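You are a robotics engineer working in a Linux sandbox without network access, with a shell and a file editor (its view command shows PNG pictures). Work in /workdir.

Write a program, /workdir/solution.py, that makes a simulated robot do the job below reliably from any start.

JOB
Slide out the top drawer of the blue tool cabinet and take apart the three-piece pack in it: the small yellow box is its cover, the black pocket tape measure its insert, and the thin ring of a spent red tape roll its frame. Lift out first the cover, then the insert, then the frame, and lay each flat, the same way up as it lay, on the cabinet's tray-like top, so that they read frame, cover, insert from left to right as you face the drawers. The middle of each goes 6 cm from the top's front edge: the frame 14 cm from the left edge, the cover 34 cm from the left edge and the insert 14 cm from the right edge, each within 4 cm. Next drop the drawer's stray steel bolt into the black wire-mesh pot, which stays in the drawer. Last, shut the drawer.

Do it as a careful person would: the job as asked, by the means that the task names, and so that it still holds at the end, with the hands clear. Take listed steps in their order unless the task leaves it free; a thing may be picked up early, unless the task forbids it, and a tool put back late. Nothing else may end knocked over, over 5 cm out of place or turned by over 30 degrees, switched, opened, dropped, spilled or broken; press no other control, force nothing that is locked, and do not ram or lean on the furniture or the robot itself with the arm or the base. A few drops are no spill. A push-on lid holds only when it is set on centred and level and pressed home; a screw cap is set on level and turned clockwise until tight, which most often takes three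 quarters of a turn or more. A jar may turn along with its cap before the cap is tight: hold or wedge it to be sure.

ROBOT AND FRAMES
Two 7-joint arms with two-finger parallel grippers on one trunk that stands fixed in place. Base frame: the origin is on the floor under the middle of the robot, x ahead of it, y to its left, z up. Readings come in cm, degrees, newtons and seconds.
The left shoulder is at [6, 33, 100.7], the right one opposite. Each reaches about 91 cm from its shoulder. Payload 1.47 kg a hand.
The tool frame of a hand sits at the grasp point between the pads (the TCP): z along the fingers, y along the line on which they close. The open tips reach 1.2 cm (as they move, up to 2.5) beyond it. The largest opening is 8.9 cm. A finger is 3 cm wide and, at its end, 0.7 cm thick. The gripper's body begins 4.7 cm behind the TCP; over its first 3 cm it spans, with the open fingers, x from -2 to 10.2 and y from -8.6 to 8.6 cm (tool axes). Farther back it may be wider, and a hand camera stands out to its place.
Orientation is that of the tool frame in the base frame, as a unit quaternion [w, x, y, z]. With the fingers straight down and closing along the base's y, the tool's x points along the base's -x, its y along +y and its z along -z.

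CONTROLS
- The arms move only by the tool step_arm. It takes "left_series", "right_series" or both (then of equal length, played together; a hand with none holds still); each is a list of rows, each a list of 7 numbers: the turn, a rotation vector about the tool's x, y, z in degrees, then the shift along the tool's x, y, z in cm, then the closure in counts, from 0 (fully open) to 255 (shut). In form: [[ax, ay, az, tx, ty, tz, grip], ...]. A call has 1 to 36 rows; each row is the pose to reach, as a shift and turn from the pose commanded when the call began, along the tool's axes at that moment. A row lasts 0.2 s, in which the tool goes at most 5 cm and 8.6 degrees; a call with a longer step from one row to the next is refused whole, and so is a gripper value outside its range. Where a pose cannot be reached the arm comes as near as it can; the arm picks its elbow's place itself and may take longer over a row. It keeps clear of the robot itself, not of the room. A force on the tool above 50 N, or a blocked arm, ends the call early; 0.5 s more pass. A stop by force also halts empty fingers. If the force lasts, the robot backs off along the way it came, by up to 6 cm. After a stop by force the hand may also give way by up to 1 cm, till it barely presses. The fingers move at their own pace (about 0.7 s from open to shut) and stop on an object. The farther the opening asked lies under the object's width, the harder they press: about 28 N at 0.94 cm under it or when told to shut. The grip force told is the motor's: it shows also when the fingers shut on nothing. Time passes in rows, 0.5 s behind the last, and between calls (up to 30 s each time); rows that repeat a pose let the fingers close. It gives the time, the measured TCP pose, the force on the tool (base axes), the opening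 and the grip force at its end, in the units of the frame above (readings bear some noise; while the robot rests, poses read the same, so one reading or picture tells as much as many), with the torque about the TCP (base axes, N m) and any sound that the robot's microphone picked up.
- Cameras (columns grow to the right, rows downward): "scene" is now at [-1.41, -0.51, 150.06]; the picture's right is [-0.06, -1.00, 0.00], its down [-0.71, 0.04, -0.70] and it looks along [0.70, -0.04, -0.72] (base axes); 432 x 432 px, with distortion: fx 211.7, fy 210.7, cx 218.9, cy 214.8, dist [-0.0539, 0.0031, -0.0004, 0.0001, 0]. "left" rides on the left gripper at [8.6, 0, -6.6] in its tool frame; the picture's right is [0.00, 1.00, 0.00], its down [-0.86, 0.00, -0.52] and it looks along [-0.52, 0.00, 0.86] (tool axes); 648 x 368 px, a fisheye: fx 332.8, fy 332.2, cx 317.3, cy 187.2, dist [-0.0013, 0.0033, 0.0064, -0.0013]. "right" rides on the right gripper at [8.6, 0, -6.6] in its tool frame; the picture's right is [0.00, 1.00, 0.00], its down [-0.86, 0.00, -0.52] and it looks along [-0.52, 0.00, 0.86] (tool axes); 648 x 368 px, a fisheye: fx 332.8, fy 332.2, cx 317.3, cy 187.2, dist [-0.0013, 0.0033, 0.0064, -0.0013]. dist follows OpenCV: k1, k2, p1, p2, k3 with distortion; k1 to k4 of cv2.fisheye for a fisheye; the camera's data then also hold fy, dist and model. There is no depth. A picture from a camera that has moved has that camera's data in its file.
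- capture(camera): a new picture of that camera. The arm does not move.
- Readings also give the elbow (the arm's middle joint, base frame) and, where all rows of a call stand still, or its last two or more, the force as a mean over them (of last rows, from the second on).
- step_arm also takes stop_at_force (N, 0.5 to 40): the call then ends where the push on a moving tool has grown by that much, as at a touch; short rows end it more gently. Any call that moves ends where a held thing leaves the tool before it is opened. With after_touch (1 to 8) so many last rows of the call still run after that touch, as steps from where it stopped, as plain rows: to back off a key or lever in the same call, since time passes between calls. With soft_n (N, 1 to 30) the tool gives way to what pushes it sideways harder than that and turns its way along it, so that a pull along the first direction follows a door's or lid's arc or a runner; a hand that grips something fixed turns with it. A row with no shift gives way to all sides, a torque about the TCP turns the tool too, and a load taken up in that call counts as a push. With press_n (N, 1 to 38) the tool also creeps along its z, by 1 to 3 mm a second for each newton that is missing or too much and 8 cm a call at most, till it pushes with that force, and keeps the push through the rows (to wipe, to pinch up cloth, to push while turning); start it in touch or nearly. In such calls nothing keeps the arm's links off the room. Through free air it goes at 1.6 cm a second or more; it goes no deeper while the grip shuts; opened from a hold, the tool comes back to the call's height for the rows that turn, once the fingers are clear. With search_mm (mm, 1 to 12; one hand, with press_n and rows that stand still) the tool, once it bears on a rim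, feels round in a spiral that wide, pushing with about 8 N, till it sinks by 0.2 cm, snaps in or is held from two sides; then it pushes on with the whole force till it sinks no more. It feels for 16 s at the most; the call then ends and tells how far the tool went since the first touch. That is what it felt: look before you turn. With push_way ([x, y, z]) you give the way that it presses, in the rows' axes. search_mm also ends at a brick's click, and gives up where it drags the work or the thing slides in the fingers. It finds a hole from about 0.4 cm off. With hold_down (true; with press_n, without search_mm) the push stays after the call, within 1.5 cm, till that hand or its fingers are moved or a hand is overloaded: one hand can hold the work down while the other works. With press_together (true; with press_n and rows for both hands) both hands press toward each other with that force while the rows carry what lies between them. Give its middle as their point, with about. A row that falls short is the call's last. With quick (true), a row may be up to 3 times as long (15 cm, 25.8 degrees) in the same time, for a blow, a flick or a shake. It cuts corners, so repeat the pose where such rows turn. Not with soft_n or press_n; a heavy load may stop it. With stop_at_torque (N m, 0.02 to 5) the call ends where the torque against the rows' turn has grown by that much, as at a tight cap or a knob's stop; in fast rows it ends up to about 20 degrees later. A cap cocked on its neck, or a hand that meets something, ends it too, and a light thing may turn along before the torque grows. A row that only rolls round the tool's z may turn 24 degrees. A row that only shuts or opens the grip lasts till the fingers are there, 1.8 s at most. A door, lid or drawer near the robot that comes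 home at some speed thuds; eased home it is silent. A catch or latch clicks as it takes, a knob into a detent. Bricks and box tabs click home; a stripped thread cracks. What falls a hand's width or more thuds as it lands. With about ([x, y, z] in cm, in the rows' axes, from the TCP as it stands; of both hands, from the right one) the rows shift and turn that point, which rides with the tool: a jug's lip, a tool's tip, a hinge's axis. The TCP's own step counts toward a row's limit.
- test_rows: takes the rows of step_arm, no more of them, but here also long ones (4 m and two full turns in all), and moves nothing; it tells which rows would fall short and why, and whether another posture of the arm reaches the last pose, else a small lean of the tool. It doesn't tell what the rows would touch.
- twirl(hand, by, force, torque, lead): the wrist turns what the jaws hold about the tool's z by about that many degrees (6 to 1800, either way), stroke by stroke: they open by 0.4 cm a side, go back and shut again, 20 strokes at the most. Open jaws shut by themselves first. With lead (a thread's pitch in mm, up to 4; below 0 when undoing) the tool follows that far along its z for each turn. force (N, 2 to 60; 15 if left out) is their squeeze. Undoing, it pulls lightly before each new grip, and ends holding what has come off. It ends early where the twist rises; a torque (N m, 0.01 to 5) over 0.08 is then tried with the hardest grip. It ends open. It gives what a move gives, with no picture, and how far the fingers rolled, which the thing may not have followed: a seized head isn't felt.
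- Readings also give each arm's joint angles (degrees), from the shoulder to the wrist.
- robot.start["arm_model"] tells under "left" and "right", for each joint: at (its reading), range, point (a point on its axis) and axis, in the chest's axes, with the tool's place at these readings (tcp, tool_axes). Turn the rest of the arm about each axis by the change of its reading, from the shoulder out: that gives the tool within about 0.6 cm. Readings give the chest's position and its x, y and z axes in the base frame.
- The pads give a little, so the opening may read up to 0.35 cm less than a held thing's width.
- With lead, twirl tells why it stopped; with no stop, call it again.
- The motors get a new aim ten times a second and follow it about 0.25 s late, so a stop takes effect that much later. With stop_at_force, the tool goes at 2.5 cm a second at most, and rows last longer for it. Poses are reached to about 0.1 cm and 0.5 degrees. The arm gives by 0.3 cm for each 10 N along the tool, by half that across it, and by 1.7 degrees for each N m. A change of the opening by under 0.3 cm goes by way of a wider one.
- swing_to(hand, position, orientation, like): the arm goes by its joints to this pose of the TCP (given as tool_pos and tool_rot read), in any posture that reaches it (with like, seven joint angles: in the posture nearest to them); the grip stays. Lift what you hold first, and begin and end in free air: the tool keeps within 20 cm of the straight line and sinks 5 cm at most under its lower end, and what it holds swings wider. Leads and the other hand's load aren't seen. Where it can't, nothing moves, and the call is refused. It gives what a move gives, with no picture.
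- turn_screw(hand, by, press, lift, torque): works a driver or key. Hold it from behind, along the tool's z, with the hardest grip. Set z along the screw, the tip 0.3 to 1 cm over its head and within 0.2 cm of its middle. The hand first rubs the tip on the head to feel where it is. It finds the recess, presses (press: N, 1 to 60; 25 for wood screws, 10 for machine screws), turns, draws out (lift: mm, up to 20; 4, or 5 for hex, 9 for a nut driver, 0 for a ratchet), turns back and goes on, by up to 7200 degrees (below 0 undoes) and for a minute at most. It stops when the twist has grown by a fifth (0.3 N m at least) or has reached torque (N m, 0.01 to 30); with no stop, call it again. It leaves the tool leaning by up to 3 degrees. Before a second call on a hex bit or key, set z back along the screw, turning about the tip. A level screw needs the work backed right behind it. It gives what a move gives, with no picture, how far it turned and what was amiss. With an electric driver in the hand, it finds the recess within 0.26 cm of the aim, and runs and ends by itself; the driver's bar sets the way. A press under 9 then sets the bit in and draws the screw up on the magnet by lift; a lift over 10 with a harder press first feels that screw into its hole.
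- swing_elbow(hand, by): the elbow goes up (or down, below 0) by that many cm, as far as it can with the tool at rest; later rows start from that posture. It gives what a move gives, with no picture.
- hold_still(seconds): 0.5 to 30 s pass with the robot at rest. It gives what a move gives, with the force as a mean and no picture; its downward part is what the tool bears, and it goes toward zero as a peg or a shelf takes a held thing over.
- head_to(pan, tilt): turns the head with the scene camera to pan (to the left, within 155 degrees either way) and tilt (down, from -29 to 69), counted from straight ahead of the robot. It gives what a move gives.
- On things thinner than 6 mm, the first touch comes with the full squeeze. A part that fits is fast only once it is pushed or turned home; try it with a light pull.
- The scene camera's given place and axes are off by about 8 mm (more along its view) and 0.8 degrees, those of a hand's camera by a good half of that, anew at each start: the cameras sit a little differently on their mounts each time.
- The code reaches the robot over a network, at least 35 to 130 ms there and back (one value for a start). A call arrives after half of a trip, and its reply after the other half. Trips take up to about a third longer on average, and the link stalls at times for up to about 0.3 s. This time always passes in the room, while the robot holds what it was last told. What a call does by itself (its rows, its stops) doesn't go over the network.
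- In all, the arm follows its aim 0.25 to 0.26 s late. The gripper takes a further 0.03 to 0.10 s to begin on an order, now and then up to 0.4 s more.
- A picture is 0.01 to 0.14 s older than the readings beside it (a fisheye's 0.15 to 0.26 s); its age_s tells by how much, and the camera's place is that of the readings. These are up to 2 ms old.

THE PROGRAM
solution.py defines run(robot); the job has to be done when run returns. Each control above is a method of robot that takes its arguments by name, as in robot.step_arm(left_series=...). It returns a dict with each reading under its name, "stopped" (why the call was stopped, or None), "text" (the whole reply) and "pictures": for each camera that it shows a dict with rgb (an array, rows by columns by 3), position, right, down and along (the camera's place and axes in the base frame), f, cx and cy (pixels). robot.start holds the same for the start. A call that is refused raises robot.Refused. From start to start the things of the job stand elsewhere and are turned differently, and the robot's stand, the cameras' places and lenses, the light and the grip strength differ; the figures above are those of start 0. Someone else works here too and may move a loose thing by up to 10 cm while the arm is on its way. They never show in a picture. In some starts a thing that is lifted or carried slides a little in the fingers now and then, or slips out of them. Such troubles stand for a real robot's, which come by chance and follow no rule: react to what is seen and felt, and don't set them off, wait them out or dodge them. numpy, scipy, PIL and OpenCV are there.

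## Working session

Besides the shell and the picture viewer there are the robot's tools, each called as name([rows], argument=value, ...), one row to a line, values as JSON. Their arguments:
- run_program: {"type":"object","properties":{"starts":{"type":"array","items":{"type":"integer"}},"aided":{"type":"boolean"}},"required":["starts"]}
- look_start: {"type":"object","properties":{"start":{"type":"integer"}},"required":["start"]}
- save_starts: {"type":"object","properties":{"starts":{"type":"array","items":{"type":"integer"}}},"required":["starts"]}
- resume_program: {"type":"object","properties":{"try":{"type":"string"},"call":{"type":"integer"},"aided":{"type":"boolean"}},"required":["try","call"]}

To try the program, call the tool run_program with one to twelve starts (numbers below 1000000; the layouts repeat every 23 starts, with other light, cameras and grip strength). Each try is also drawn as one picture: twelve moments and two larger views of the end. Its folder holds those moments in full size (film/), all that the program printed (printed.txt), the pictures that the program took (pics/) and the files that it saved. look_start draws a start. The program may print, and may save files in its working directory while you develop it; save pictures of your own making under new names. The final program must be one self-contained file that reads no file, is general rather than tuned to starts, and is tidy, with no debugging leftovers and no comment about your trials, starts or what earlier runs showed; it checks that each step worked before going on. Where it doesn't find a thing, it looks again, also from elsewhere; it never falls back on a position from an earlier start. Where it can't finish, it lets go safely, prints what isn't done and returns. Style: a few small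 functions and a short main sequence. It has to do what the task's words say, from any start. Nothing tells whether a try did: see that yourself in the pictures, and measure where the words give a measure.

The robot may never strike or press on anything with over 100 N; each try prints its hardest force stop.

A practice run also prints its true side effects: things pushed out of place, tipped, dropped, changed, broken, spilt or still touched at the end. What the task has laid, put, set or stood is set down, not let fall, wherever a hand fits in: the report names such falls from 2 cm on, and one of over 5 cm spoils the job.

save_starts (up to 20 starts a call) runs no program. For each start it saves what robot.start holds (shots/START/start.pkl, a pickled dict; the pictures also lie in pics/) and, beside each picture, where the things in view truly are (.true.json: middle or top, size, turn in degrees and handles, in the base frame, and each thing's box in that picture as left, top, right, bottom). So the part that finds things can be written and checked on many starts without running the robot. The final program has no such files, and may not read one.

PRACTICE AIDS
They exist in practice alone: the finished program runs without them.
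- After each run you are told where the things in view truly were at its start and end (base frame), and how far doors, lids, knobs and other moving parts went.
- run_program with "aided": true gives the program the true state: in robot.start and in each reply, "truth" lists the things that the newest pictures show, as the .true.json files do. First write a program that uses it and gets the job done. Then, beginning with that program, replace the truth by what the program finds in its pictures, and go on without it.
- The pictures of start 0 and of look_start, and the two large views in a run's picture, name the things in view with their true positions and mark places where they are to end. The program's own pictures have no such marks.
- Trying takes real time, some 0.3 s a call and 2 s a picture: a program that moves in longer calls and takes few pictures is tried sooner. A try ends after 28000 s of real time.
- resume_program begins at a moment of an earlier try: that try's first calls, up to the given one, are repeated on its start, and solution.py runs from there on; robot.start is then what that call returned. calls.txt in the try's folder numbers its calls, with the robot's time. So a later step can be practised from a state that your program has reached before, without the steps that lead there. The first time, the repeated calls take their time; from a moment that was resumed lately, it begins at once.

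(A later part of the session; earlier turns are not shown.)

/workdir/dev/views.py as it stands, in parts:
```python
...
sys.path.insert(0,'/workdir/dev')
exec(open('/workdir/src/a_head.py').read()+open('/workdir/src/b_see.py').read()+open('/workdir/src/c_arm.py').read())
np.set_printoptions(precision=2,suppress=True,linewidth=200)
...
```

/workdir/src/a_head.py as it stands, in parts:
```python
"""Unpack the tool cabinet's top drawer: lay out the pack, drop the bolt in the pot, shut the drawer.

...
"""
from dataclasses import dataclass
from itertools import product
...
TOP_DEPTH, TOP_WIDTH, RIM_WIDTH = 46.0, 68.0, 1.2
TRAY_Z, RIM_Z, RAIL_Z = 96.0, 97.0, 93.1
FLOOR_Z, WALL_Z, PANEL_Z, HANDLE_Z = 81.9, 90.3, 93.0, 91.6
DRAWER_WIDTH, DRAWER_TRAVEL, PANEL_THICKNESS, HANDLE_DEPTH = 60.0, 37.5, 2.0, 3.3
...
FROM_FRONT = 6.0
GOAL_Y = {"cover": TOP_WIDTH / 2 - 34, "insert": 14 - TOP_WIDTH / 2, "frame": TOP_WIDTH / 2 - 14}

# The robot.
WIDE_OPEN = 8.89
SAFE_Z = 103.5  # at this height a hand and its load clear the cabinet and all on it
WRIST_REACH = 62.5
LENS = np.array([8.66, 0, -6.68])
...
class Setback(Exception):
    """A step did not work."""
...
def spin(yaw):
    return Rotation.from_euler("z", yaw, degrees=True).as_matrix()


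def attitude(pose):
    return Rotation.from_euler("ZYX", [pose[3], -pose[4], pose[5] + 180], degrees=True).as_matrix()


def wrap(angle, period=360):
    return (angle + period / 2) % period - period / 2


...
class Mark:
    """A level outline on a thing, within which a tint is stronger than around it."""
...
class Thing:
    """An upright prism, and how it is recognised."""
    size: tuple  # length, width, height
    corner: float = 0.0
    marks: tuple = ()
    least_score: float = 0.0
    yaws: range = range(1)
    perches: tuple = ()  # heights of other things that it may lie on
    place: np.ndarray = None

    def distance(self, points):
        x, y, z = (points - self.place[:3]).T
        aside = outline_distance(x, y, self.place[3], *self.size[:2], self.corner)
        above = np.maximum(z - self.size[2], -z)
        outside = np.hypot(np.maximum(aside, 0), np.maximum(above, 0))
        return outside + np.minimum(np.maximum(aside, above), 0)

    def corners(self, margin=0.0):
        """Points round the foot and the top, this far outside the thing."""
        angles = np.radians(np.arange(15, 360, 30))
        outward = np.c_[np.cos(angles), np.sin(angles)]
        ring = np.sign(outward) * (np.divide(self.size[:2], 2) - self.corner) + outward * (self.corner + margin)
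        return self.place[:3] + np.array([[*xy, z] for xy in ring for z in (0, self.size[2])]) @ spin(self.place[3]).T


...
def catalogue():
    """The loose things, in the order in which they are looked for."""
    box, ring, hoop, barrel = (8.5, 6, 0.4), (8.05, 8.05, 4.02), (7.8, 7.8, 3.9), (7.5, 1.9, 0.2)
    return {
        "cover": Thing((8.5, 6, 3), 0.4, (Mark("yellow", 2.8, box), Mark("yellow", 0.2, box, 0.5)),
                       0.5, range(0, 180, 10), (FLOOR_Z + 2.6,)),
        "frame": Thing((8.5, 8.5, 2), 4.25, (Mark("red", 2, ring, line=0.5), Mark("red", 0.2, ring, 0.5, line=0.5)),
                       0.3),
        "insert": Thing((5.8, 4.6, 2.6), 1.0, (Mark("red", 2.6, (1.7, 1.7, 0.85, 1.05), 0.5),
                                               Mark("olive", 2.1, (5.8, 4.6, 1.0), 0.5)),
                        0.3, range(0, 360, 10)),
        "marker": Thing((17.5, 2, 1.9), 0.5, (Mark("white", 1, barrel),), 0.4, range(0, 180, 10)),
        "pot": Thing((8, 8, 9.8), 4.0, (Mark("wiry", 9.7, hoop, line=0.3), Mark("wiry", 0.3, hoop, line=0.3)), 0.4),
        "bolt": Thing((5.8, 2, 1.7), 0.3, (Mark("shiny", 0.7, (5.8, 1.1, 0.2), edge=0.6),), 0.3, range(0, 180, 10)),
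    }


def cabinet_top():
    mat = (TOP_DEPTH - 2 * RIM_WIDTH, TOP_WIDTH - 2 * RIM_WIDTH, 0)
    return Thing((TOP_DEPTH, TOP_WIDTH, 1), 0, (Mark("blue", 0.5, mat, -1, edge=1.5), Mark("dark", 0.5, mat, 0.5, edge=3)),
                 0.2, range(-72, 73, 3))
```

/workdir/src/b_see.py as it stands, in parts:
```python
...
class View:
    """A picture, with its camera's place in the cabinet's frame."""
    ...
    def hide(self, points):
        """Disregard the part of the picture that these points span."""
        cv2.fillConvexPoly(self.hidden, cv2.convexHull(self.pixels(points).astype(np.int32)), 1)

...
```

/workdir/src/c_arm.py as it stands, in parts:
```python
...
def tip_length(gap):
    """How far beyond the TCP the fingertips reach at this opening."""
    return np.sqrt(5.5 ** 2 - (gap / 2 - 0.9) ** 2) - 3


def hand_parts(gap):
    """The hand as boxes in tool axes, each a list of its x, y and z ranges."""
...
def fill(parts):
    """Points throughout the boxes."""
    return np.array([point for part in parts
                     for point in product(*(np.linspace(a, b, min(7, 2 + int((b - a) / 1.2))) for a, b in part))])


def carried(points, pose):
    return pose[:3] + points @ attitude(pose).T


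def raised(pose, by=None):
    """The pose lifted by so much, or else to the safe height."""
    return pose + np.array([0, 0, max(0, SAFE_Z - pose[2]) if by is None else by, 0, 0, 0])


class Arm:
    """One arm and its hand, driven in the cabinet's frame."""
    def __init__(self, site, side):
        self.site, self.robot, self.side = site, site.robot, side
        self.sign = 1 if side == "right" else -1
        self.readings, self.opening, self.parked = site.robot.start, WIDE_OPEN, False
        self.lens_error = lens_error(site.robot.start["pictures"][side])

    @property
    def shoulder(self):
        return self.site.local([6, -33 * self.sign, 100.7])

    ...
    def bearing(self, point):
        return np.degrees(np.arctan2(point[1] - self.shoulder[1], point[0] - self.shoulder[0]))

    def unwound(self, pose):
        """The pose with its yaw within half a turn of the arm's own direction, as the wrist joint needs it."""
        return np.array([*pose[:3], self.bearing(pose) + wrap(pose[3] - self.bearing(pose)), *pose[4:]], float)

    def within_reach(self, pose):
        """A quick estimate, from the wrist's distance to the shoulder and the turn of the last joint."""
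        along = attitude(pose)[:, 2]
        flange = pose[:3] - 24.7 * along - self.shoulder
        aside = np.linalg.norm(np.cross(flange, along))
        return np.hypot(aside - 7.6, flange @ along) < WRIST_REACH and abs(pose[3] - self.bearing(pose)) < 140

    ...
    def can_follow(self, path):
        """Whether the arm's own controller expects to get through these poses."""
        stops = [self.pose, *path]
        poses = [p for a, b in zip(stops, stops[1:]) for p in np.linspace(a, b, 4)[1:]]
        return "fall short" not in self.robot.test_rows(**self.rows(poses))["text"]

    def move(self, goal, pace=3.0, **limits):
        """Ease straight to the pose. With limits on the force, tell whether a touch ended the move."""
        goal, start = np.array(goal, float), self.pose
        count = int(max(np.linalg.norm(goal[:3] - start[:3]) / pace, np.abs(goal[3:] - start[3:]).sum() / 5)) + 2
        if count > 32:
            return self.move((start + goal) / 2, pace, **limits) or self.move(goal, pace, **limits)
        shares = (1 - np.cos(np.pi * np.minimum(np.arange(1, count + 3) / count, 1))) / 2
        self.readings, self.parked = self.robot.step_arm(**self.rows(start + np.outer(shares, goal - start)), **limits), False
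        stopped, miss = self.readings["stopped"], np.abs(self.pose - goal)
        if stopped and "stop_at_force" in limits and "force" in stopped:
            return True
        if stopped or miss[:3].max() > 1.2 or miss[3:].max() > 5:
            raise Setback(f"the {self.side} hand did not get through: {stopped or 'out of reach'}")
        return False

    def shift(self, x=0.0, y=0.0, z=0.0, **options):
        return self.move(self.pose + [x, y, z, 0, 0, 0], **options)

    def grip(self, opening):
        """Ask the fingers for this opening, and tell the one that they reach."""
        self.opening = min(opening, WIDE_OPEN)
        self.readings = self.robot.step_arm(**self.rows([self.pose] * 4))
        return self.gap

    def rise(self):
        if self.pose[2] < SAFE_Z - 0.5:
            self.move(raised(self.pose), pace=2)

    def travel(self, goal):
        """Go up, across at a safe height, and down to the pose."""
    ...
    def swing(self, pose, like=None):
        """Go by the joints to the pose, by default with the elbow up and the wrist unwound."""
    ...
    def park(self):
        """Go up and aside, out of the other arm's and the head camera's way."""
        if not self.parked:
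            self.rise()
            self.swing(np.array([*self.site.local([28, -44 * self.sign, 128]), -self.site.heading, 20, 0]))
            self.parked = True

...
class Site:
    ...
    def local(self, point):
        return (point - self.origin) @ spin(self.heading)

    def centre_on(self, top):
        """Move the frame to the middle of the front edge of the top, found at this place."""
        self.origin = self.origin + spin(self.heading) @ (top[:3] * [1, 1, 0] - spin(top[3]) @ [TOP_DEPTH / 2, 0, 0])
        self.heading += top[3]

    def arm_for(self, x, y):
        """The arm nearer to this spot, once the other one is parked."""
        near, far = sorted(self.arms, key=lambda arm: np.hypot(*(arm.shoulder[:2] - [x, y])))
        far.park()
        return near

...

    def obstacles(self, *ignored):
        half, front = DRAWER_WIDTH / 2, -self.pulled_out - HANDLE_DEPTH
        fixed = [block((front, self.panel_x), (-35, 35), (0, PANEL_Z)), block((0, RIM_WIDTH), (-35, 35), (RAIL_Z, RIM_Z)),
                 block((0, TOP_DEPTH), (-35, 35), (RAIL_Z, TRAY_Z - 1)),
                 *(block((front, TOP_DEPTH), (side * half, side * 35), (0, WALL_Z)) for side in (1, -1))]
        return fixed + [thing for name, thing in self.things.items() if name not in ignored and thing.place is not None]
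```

```bash
cd /workdir/src && python - <<'E'
a=open('a_head.py').read()
a=a.replace('''Mark("white", 1, barrel),), 0.4''','''Mark("white", 1, barrel, edge=1),), 0.5''')
a=a.replace('''                        0.3, range(0, 360, 10)),''','''                        0.38, range(0, 360, 10)),''')
a=a.replace('''edge=0.6),), 0.3, range''','''edge=0.6),), 0.48, range''')
a=a.replace('''# The robot.
''','''# For each thing: the opening on the way down, the width in the grip, the fingertips' height over its foot.
GRIPS = {"cover": (8.8, 6.0, 0.6), "insert": (5.15, 4.6, 1.1), "frame": (3.5, 0.7, 0.5), "bolt": (3.0, 1.1, 0.1)}

# The robot.
''')
open('a_head.py','w').write(a)
c=open('c_arm.py').read()
c=c.replace('''self.readings, self.opening, self.parked = site.robot.start, WIDE_OPEN, False
''','''self.readings, self.opening, self.parked = site.robot.start, WIDE_OPEN, False
        self.way_out = None  # the pose through which the hand leaves a tight spot
''')
c=c.replace('''    def rise(self):
        if self.pose[2]''','''    def rise(self):
        way_out, self.way_out = self.way_out, None
        if way_out is not None:
            self.move(way_out, pace=1)
        if self.pose[2]''')
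c=c.replace('''if stopped and "stop_at_force" in limits and "force" in stopped:''','''if stopped and "as much as was asked" in stopped:''')
c=c.replace('''    def obstacles(self, *ignored):''','''    def levels(self, thing):
        """Where the thing's middle may be: areas of the drawer and of the top, each with a height."""
        inset = thing.size[1] / 2 - 0.6
        drawer = ((self.panel_x + inset, 5), (inset - DRAWER_WIDTH / 2, DRAWER_WIDTH / 2 - inset))
        top = ((RIM_WIDTH, TOP_DEPTH / 2), (inset - TOP_WIDTH / 2, TOP_WIDTH / 2 - inset))
        return [(top if z > RAIL_Z else drawer, z) for z in thing.supports]

    def obstacles(self, *ignored):''')
open('c_arm.py','w').write(c)
a=open('a_head.py').read()
a=a.replace('''    perches: tuple = ()  # heights of other things that it may lie on
''','''    supports: tuple = (FLOOR_Z, TRAY_Z)  # the heights at which it may lie
''')
a=a.replace('(FLOOR_Z + 2.6,))','(FLOOR_Z, FLOOR_Z + 2.6, TRAY_Z))')
a=a.replace('''edge=1),), 0.5, range(0, 180, 10)),''','''edge=1),), 0.5, range(0, 180, 10), (FLOOR_Z,)),''')
a=a.replace('''line=0.3)), 0.4)''','''line=0.3)),
                     0.4, supports=(FLOOR_Z,))''')
open('a_head.py','w').write(a)
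E
cat > d_plan.py <<'E'
# ---------------------------------------------------------------- planning

@dataclass
class Plan:
    """Poses for the hand, from above the thing down to it, and on to where it is let go."""
    cost: float
    opening: float
    path: list


def clearance(points, path, obstacles):
    """The least room that points riding on the hand have along the path, or a first value under zero."""
    room = np.inf
    for a, b in zip(path[::-1], path[-2::-1]):
        for pose in np.linspace(a, b, 4):
            if pose[2] < SAFE_Z and room > 0:
                there = carried(points, pose)
                room = min(room, *(obstacle.distance(there).min() for obstacle in obstacles))
    return room


def choose(arm, plans, obstacles, load=()):
    """Of plans that come in rising order of cost, the best that is in reach and leaves room."""
    best, least, hands = None, np.inf, {}
    for plan in plans:
        if plan.cost >= least:
            break
        if all(map(arm.within_reach, plan.path)):
            if plan.opening not in hands:
                hands[plan.opening] = np.array([*fill(hand_parts(plan.opening)), *load])
            room = clearance(hands[plan.opening], plan.path, obstacles)
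            cost = plan.cost + 30 * max(0, 1.5 - room)
            if room > 0.2 and cost < least and arm.can_follow([raised(arm.pose), *plan.path]):
                best, least = plan, cost
    if best is None:
        raise Setback("the hand finds no clear way")
    return best


def pinch(spot, tips_z, angles, opening, width):
    """The pose that closes the pads on the spot, with the fingertips never under the given height."""
    turn = attitude([0, 0, 0, *angles])
    tips = np.array([[x, side * (gap / 2 + 0.7), tip_length(gap)]
                     for gap in np.linspace(opening, width, 3) for x in (-1.5, 1.5) for side in (-1, 1)])
    middle = turn @ [0, 0, tip_length(width)] - spin(angles[0]) @ [1.5 * np.sin(np.radians(angles[1])), 0, 0]
    return np.array([*(spot - middle[:2]), tips_z - (tips @ turn[2]).min(), *angles])


def goal_place(name, thing, yaw):
    """Where a piece is laid: at its spot, but far enough in to lie clear of the rim."""
    overhang = -replace(thing, place=np.array([0, 0, 0, yaw])).corners()[:, 0].min()
    return np.array([max(FROM_FRONT, RIM_WIDTH + overhang + 1.4), GOAL_Y[name], TRAY_Z, yaw])


def piece_plans(arm, name):
    """Ways to take a piece and lay it down level. The ring is pinched by its wall, the others across their width."""
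    piece, (opening, width, tips_z) = arm.site.things[name], GRIPS[name]
    radius = (piece.size[1] - width) / 2 + 0.15 if name == "frame" else 0
    yaws = range(-180, 180, 15) if radius else wrap(piece.place[3] + np.array([0, 180]))
    options = product(range(0, 50, 5), yaws, range(-90, 91, 15), {-radius, radius})
    for cost, pitch, yaw, end_yaw, aside in sorted((o[0] + 0.1 * abs(o[1]) + 0.2 * abs(o[2]), *o) for o in options):
        spot = piece.place[:2] + (spin(yaw) @ [0, aside, 0])[:2]
        grasp = arm.unwound(pinch(spot, piece.place[2] + tips_z, (yaw, pitch, 0), opening, width))
        goal = goal_place(name, piece, piece.place[3] + end_yaw - yaw)
        release = arm.unwound([*(goal[:3] + spin(end_yaw - yaw) @ (grasp[:3] - piece.place[:3])), end_yaw, pitch, 0])
        yield Plan(cost, opening, [raised(grasp), raised(grasp, 8), grasp, raised(grasp), raised(release), release])


def bolt_plans(arm, name):
    """Ways to take the bolt across its shank. Pads that come at it askew turn it square as they close."""
    bolt, (least_opening, width, tips_z) = arm.site.things[name], GRIPS[name]
    options = product(range(-45, 46, 15), range(-40, 41, 10), range(-16, 17, 8), (0, -0.7, 0.7), (0, 180))
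    for cost, skew, pitch, roll, along, half_turn in sorted((np.abs(o) @ [1, 0.5, 3, 15, 0], *o) for o in options):
        opening = least_opening + bolt.size[0] * abs(np.sin(np.radians(skew)))
        spot = bolt.place[:2] + (spin(bolt.place[3]) @ [along, 0, 0])[:2]
        angles = (bolt.place[3] + half_turn + skew, pitch, roll)
        grasp = arm.unwound(pinch(spot, bolt.place[2] + tips_z, angles, opening, width))
        hover = grasp - [*(8 * attitude(grasp)[:, 2]), 0, 0, 0]
        yield Plan(cost, opening, [raised(hover), hover, grasp])


def drop_plans(arm, load):
    """Ways to hold the bolt, given as points in tool axes, low over the pot's mouth and in front of the top."""
    pot, options = arm.site.things["pot"], []
    for angles in product(range(-180, 180, 15), range(-45, 61, 15), range(-30, 31, 15)):
        points = load @ attitude([0, 0, 0, *angles]).T
        spread = points - points.mean(0)
        back = max(0, pot.place[0] + spread[:, 0].max() + 0.6)
        span = np.hypot(spread[:, 0] - back, spread[:, 1]).max()
        position = pot.place[:3] + [-back, 0, pot.size[2] - spread[:, 2].min()] - points.mean(0)
        cost = 20 * span + 15 * back + np.abs(np.subtract(angles, [arm.bearing(pot.place), 0, 0])) @ [0.05, 0.25, 0.5]
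        options += [(cost + 4 * height, *position + [0, 0, height], *angles) for height in (1, 2, 4, 6.5)]
    for cost, *pose in sorted(options):
        pose = arm.unwound(pose)
        yield Plan(cost, GRIPS["bolt"][0], [raised(pose), pose])


E
cat > e_job.py <<'E'
# ---------------------------------------------------------------- the job

def survey(arm):
    """Take a picture, note where the things in it are, and return their names."""
    view, seen = arm.view(), set()
    for name, thing in arm.site.things.items():
        place = locate(view, thing, arm.site.levels(thing))
        if place is not None:
            thing.place = place
            seen.add(name)
        if thing.place is not None and name != "frame":
            view.hide(thing.corners(0.4))
    return seen


def viewpoints(arm):
    """Poses that between them show the whole drawer and the front of the top."""
    front, near_side = arm.site.panel_x, -arm.sign
    poses = [[front + 13, 0, 112, 0, 28, 0], [front + 4, 12 * near_side, 112, 0, 28, 0],
             [-14, 18 * near_side, 108, 0, 30, 0], [front + 10, -10 * near_side, 108, -30 * near_side, 35, 0], TOP_VIEW]
    return [pose for pose in map(arm.unwound, poses) if arm.within_reach(pose) and arm.can_follow([raised(pose)])]


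def find(arm, name, poses=None):
    """Look from one pose after another until the thing is seen."""
    arm.site.things[name].place = None
    for pose in viewpoints(arm) if poses is None else poses:
        arm.travel(pose)
        if name in survey(arm):
            return
    raise Setback(f"the {name} is not to be seen")


def seen_near(arm, name, place, within):
    """Look for one thing close to where it should be, and note it if it is there."""
    view, thing = arm.view(), arm.site.things[name]
    found = locate(view, thing, [([(middle - within, middle + within) for middle in place[:2]], place[2])])
    if found is not None:
        thing.place = found
    return found is not None


def take(arm, name, plans):
    """Find a thing, check on it from close by, and lift it. Returns the plan that was followed."""
    site = arm.site
    thing = site.things[name]
    obstacles = site.obstacles(name, *(["frame"] if name == "insert" else []))
    plan = choose(arm, plans(arm, name), obstacles)
    arm.travel(plan.path[1])
    if not seen_near(arm, name, thing.place, 2):
        expected = thing.place
        find(arm, name)
        if np.linalg.norm(thing.place[:3] - expected[:3]) > 1.5:
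            raise Setback(f"the {name} has been moved")
    plan = choose(arm, plans(arm, name), obstacles)
    above, hover, grasp = plan.path[:3]
    if np.abs(arm.pose - hover).max() > 8:
        arm.travel(above)
    arm.opening = plan.opening
    arm.move(hover, pace=1.5)
    arm.way_out = hover
    arm.move(grasp + (hover - grasp) * 0.35, pace=0.5, stop_at_force=4) or arm.move(grasp, pace=0.25, stop_at_force=4)
    if np.linalg.norm(arm.pose[:3] - grasp[:3]) > 0.6:
        raise Setback(f"the fingers met something on the way to the {name}")
    arm.grip(0)
    check_grip(arm, name)
    arm.rise()
    check_grip(arm, name)
    return plan


def check_grip(arm, name):
    width = GRIPS[name][1]
    if not width - 0.5 < arm.gap < width + 1.1:
        raise Setback(f"the hand does not hold the {name}")


def find_cabinet(site):
    """Find the top roughly with the head's camera, then closely with a hand's."""
    robot, top = site.robot, cabinet_top()
    site.origin, site.heading = np.zeros(3), 0.0
    for arm in site.arms:
        arm.park()
    for pan in (None, 0, -45, 45):
        if pan is not None:
            robot.head_to(pan=pan, tilt=40)
        view = View(robot.capture(camera="scene")["pictures"]["scene"], np.zeros(3), 0)
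        rough = locate(view, top, [(((20, 130), (-100, 100)), TRAY_Z)], 0.75)
        if rough is not None:
            break
    else:
        raise Setback("the cabinet is not to be seen")
    site.centre_on(rough)
    arm = site.arm_for(0, -12)
    arm.travel(arm.unwound(TOP_VIEW))
    fine = locate(arm.view(), replace(top, yaws=range(-8, 9)), [(((TOP_DEPTH / 2 - 10, TOP_DEPTH / 2 + 10), (-10, 10)), TRAY_Z)], 0.3)
    if fine is None:
        raise Setback("the cabinet's top is not where it seemed to be")
    site.centre_on(fine)


def pull_handle(site):
    """Take the handle with the hand level, and draw the drawer out far enough to reach behind its front."""
    arm = site.arm_for(0, -12)
    handle = np.array([-HANDLE_DEPTH - site.pulled_out, arm.shoulder[1] + 38 * arm.sign, HANDLE_Z, 90 * arm.sign, 0, -90 * arm.sign])
    arm.swing(handle + [-10, 0, 13, 0, 0, 0], like=[12, 10, 0, 130, -115, 72, 52])
    arm.opening = 5.8
    arm.move(handle - [6, 0, 0, 0, 0, 0], pace=1.5)
    try:
        if arm.move(handle, pace=0.5, stop_at_force=8) or not 1.5 < arm.grip(0) < 3.2:
            raise Setback("the hand missed the handle")
        try:
            arm.shift(x=site.pulled_out - 20, pace=1, soft_n=6)
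        finally:
            site.pulled_out = -HANDLE_DEPTH - arm.pose[0]
    finally:
        arm.grip(5.8)
        arm.shift(x=-4, pace=1.5)
        arm.shift(z=18)
        arm.swing(np.array([-15, handle[1], 108, 0, 0, 0]))


def draw_out(site):
    """Hook the shut fingers behind the drawer's front, and draw it to its stop or to just short of the shoulder."""
    arm = site.arm_for(0, -12)
    travel = min(DRAWER_TRAVEL + 1.5, -arm.shoulder[0] - HANDLE_DEPTH - 7.7)
    hook = np.array([site.panel_x + 3, 8 * arm.sign, PANEL_Z + 1.3, 0, 0, 0])
    arm.opening = 0
    arm.travel(raised(hook, 3))
    if arm.move(hook, pace=0.5, stop_at_force=6):
        raise Setback("the fingers met something behind the drawer's front")
    arm.move([PANEL_THICKNESS + 1.5 - travel, *hook[1:]], pace=0.6, stop_at_force=12)
    site.pulled_out = PANEL_THICKNESS + 1.5 - arm.pose[0]
    arm.shift(x=1, z=0.5)
    if site.pulled_out < min(travel, DRAWER_TRAVEL) - 2:
        raise Setback("the drawer sticks")


def is_laid(site, name):
    piece = site.things[name]
    return (piece.place[2] == TRAY_Z and np.hypot(*(piece.place[:2] - [FROM_FRONT, GOAL_Y[name]])) < 3
            and piece.corners()[:, 0].min() > RIM_WIDTH - 0.2)


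def lay_out(site, name):
    """Move a piece to its spot on the top, set it down by touch, and see that it lies there."""
    arm = site.arm_for(FROM_FRONT, GOAL_Y[name])
    find(arm, name)
    if is_laid(site, name):
        return
    above, release = take(arm, name, piece_plans).path[-2:]
    arm.move(above, pace=2)
    check_grip(arm, name)
    arm.move(raised(release, -1), pace=0.25, stop_at_force=3)
    arm.grip(max(arm.gap + 2, GRIPS[name][0]))
    arm.move(raised(release, 9), pace=1)
    arm.grip(WIDE_OPEN)
    if not (seen_near(arm, name, [FROM_FRONT, GOAL_Y[name], TRAY_Z], 5) and is_laid(site, name)):
        raise Setback(f"the {name} does not lie at its spot")


def pot_view(arm):
    """A pose that looks into the pot, from in front of the top."""
    x, y = arm.site.things["pot"].place[:2]
    poses = [arm.unwound([min(x, -6) - 4 - back, y, SAFE_Z + 2, 0, 28 + 2 * back, 0]) for back in (0, 5, 10)]
    return [pose for pose in poses if arm.within_reach(pose)]


def drop_bolt(site):
    """Take the bolt, let it fall into the pot, and see that it is there."""
    arm = site.arm_for(0, -12)
    find(arm, "bolt")
    bolt, pot = site.things["bolt"], site.things["pot"]
    grasp = take(arm, "bolt", bolt_plans).path[-1]
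    load = (replace(bolt, place=np.array([*bolt.place[:3], grasp[3]])).corners() - grasp[:3]) @ attitude(grasp)
    bolt.place = None
    find(arm, "pot", pot_view(arm) + viewpoints(arm))
    above, drop = choose(arm, drop_plans(arm, load), site.obstacles(), load).path
    arm.travel(above)
    arm.move(drop, pace=0.5, stop_at_force=4)
    check_grip(arm, "bolt")
    arm.grip(GRIPS["bolt"][0])
    arm.rise()
    arm.opening = WIDE_OPEN
    for pose in pot_view(arm)[:1] + viewpoints(arm)[:1]:
        arm.travel(pose)
        if "bolt" in survey(arm):
            raise Setback("the bolt missed the pot")


def shut_drawer(site):
    """Push the handle with the shut fingers until the drawer is home."""
    arm = site.arm_for(0, -12)
    y = arm.shoulder[1] + 36 * arm.sign
    start = np.array([-site.pulled_out - HANDLE_DEPTH - 3.5, y, HANDLE_Z + 1.6, 0, 0, 0])
    home = np.array([-HANDLE_DEPTH - 2.4, y, HANDLE_Z + 1.6, 0, 25, 0])
    arm.opening = 0
    arm.travel(raised(start, 4))
    if arm.move(start, pace=0.5, stop_at_force=6):
        raise Setback("the fingers met something in front of the drawer")
    arm.move(home - [2, 0, 0, 0, 0, 0], pace=1.2, stop_at_force=20) or arm.move(home + [1.5, 0, 0, 0, 0, 0], pace=0.2, stop_at_force=10)
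    site.pulled_out = max(0, home[0] - arm.pose[0])
    arm.shift(x=-3, pace=1)
    if site.pulled_out > 1:
        raise Setback("the drawer does not shut")


def recover(site):
    """Get the hands free and up, setting down by touch what one still holds."""
    for arm in site.arms:
        if arm.opening == 0 and arm.gap > 0.3:
            if arm.way_out is None:
                arm.move([*arm.pose[:2], FLOOR_Z, *arm.pose[3:]], pace=0.4, stop_at_force=3)
            arm.grip(arm.gap + 1.5)
        arm.rise()
        arm.opening = WIDE_OPEN


def persist(site, step, *details):
    """Try a step until it works, six times at most."""
    for tries_left in range(5, -1, -1):
        try:
            return step(site, *details)
        except (Setback, site.robot.Refused) as trouble:
            print("Setback:", trouble)
            if not tries_left:
                raise
        finally:
            recover(site)


def run(robot):
    site = Site(robot)
    steps = [("find the cabinet", find_cabinet), ("pull the handle", pull_handle), ("draw the drawer out", draw_out),
             *((f"lay out the {name}", lay_out, name) for name in ("cover", "insert", "frame")),
             ("drop the bolt into the pot", drop_bolt), ("shut the drawer", shut_drawer)]
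    try:
        while steps:
            persist(site, *steps[0][1:])
            steps.pop(0)
        print("The job is done.")
    except (Setback, robot.Refused):
        print("Not done:", "; ".join(step[0] for step in steps))
E
sed -i 's/^from dataclasses import dataclass$/from dataclasses import dataclass, replace/; s/^WRIST_REACH = 62.5/WRIST_REACH = 62.5\nTOP_VIEW = (-22, 0, 120, 0, 50, 0)  # a hand pose that shows the front of the top/' a_head.py
cat > /workdir/dev/harness.py <<'E'


# ===== dev harness
import pickle, time, builtins
np.set_printoptions(precision=2, suppress=True, linewidth=220)
_log=open('log.txt','w'); _G={'n':0,'calls':0}
def log(*a): builtins.print(*a,file=_log,flush=True)
def print(*a): log('PRINT',*a); builtins.print(*[str(x)[:150] for x in a])
_N={'cover':'washer box','frame':'spent tape roll','insert':'tape measure','marker':'marker pen','pot':'pen pot','bolt':'bolt'}
def _truth(site,r):
    out={}
    for t in r.get('truth') or []:
        for n,k in _N.items():
            if k in t['name'] and 'foot_top_z' in t: out[n]=np.array([*site.local(t['centre'])[:2],t['foot_top_z'][0],wrap(t['yaw']-site.heading),t['tilt']])
        if 'now' in t and t['name'].startswith('top'): out['D']=t['now']
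        if t['name'].endswith('top'): out['top']=np.array([*(site.local(t['top'])-spin(t['yaw']+90-site.heading)@[23,0,0])[:2],t['yaw']+90-site.heading])
    return out
class Spy:
    def __init__(s,r): s._r=r; s.start=r.start; s.Refused=r.Refused
    def __getattr__(s,n):
        f=getattr(s._r,n)
        def g(**k):
            _G['calls']+=1
            try: r=f(**k)
            except s.Refused as e: log('REFUSED',n,e); raise
            if n=='capture': _G['cap']=r
            elif n=='test_rows':
                if 'fall short' in r['text']: log('  short',r['text'][:200].replace('\n',' '))
            else:
                _G['t']=r.get('time_s')
                for k2 in r:
                    if 'sound' in k2 or 'heard' in k2:
                        if r[k2]: log('  SOUND',k2,r[k2])
            return r
        return g
def _wrap(name):
    f=getattr(Arm,name)
    def g(s,*a,**k):
        try: return f(s,*a,**k)
        finally:
            L=s.readings; h=s.side
            extra=(s.pose-np.array(a[0],float)) if name!='grip' else ''
            log(f"{_G['calls']} t{_G.get('t')} {name} {h}",np.array(a[0],float).round(1),'err',extra,'F',L[h+'_ft_force'],'gap',s.gap,'J',np.round(L[h+'_joint angles']).astype(int),k.get('stop_at_force',''),(L['stopped'] or '')[:160])
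    setattr(Arm,name,g)
for _n in('move','grip','swing'): _wrap(_n)
_view=Arm.view
def _v(s):
    v=_view(s); tr=_truth(s.site,_G['cap']); _G['n']+=1; _G['tr']=tr
    pickle.dump(dict(pic=v.lens,origin=s.site.origin,heading=s.site.heading,err=s.lens_error,pose=s.pose,gap=s.gap,D=s.site.pulled_out,truth=tr,known={n:t.place for n,t in s.site.things.items()}),open(f"v{_G['n']:02d}.pkl",'wb'))
    log(_G['calls'],'VIEW',_G['n'],'D',round(s.site.pulled_out,2),tr)
    return v
Arm.view=_v
_locate=locate
def locate(view,thing,levels,step=.15):
    p=_locate(view,thing,levels,step)
    n=[k for k,t in _G['site'].things.items() if t is thing] or ['top']; tr=_G.get('tr',{}).get(n[0])
    e=''
    if p is not None and tr is not None and n[0]!='top': e=p-tr[:4]; e[3]=wrap(e[3],180) if len(thing.yaws)>1 else 0
    if p is not None or view.score: log('   see',n[0],p,round(float(view.score),2),'err',e)
    return p
_choose=choose
def choose(arm,plans,obstacles,load=()):
    t=time.process_time(); p=_choose(arm,plans,obstacles,load)
    log('   plan cost',round(p.cost,1),'room',round(clearance(np.array([*fill(hand_parts(p.opening)),*load]),p.path,obstacles),2),'open',round(p.opening,1),p.path[-1],round(time.process_time()-t,1),'s'); return p
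_Site=Site
def Site(robot):
    _G['site']=s=_Site(robot); return s
_run=run
def run(robot): _run(Spy(robot))
E
cat > /workdir/dev/mk.sh <<'E'
#!/bin/sh
cd /workdir/src; cat a_head.py b_see.py c_arm.py d_plan.py e_job.py > ../solution.py
[ "$1" = final ] || cat ../dev/harness.py >> ../solution.py
python -m py_compile ../solution.py
E
chmod +x /workdir/dev/mk.sh; /workdir/dev/mk.sh
```

```text
(no output)
```

run_program(starts=[0], aided=true)

```text
start 0: the program ran to its end; ended at 301 s after 146 calls; force stops 0; side effects: none; picture: runs/016_start0/film.png
truly, at the start (base frame, cm): top tool cabinet drawer middle [81.2, 5.0, 85.2], slid to 0.0 (shut 0.0, open 37.5); tool cabinet top top [91.8, 5.0, 96.0], turned -90.0 degrees
truly, at the end (base frame, cm): top tool cabinet drawer middle [81.2, 5.0, 85.2], slid to -0.0 (shut 0.0, open 37.5); washer box middle [75.7, 5.2, 97.5], turned 180.0 degrees; tool cabinet top top [91.8, 5.0, 96.0], turned -90.0 degrees; pocket tape measure middle [74.4, -14.8, 97.3], turned -165.0 degrees; spent tape roll middle [76.0, 25.1, 97.0], turned 174.0 degrees; bolt middle [98.5, -17.0, 83.2], turned 12.0 degrees; pen pot middle [98.2, -17.7, 86.8], turned 79.0 degrees; second tool cabinet drawer middle [81.2, 5.0, 72.6], slid to 0.0 (shut 0.0, open 37.5); marker pen middle [82.9, 25.0, 82.8], turned 180.0 degrees
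truly, parts that move: top tool cabinet drawer slides from 0 (shut) to 375 (open) mm: 0 at the start, 0 to 375 on the way, -0 at the end; second tool cabinet drawer slides from 0 (shut) to 375 (open) mm: 0 at the start, 0 to 0 on the way, 0 at the end; third tool cabinet drawer slides from 0 (shut) to 375 (open) mm: 0 at the start, 0 to 0 on the way, 0 at the end
The job is done.
```

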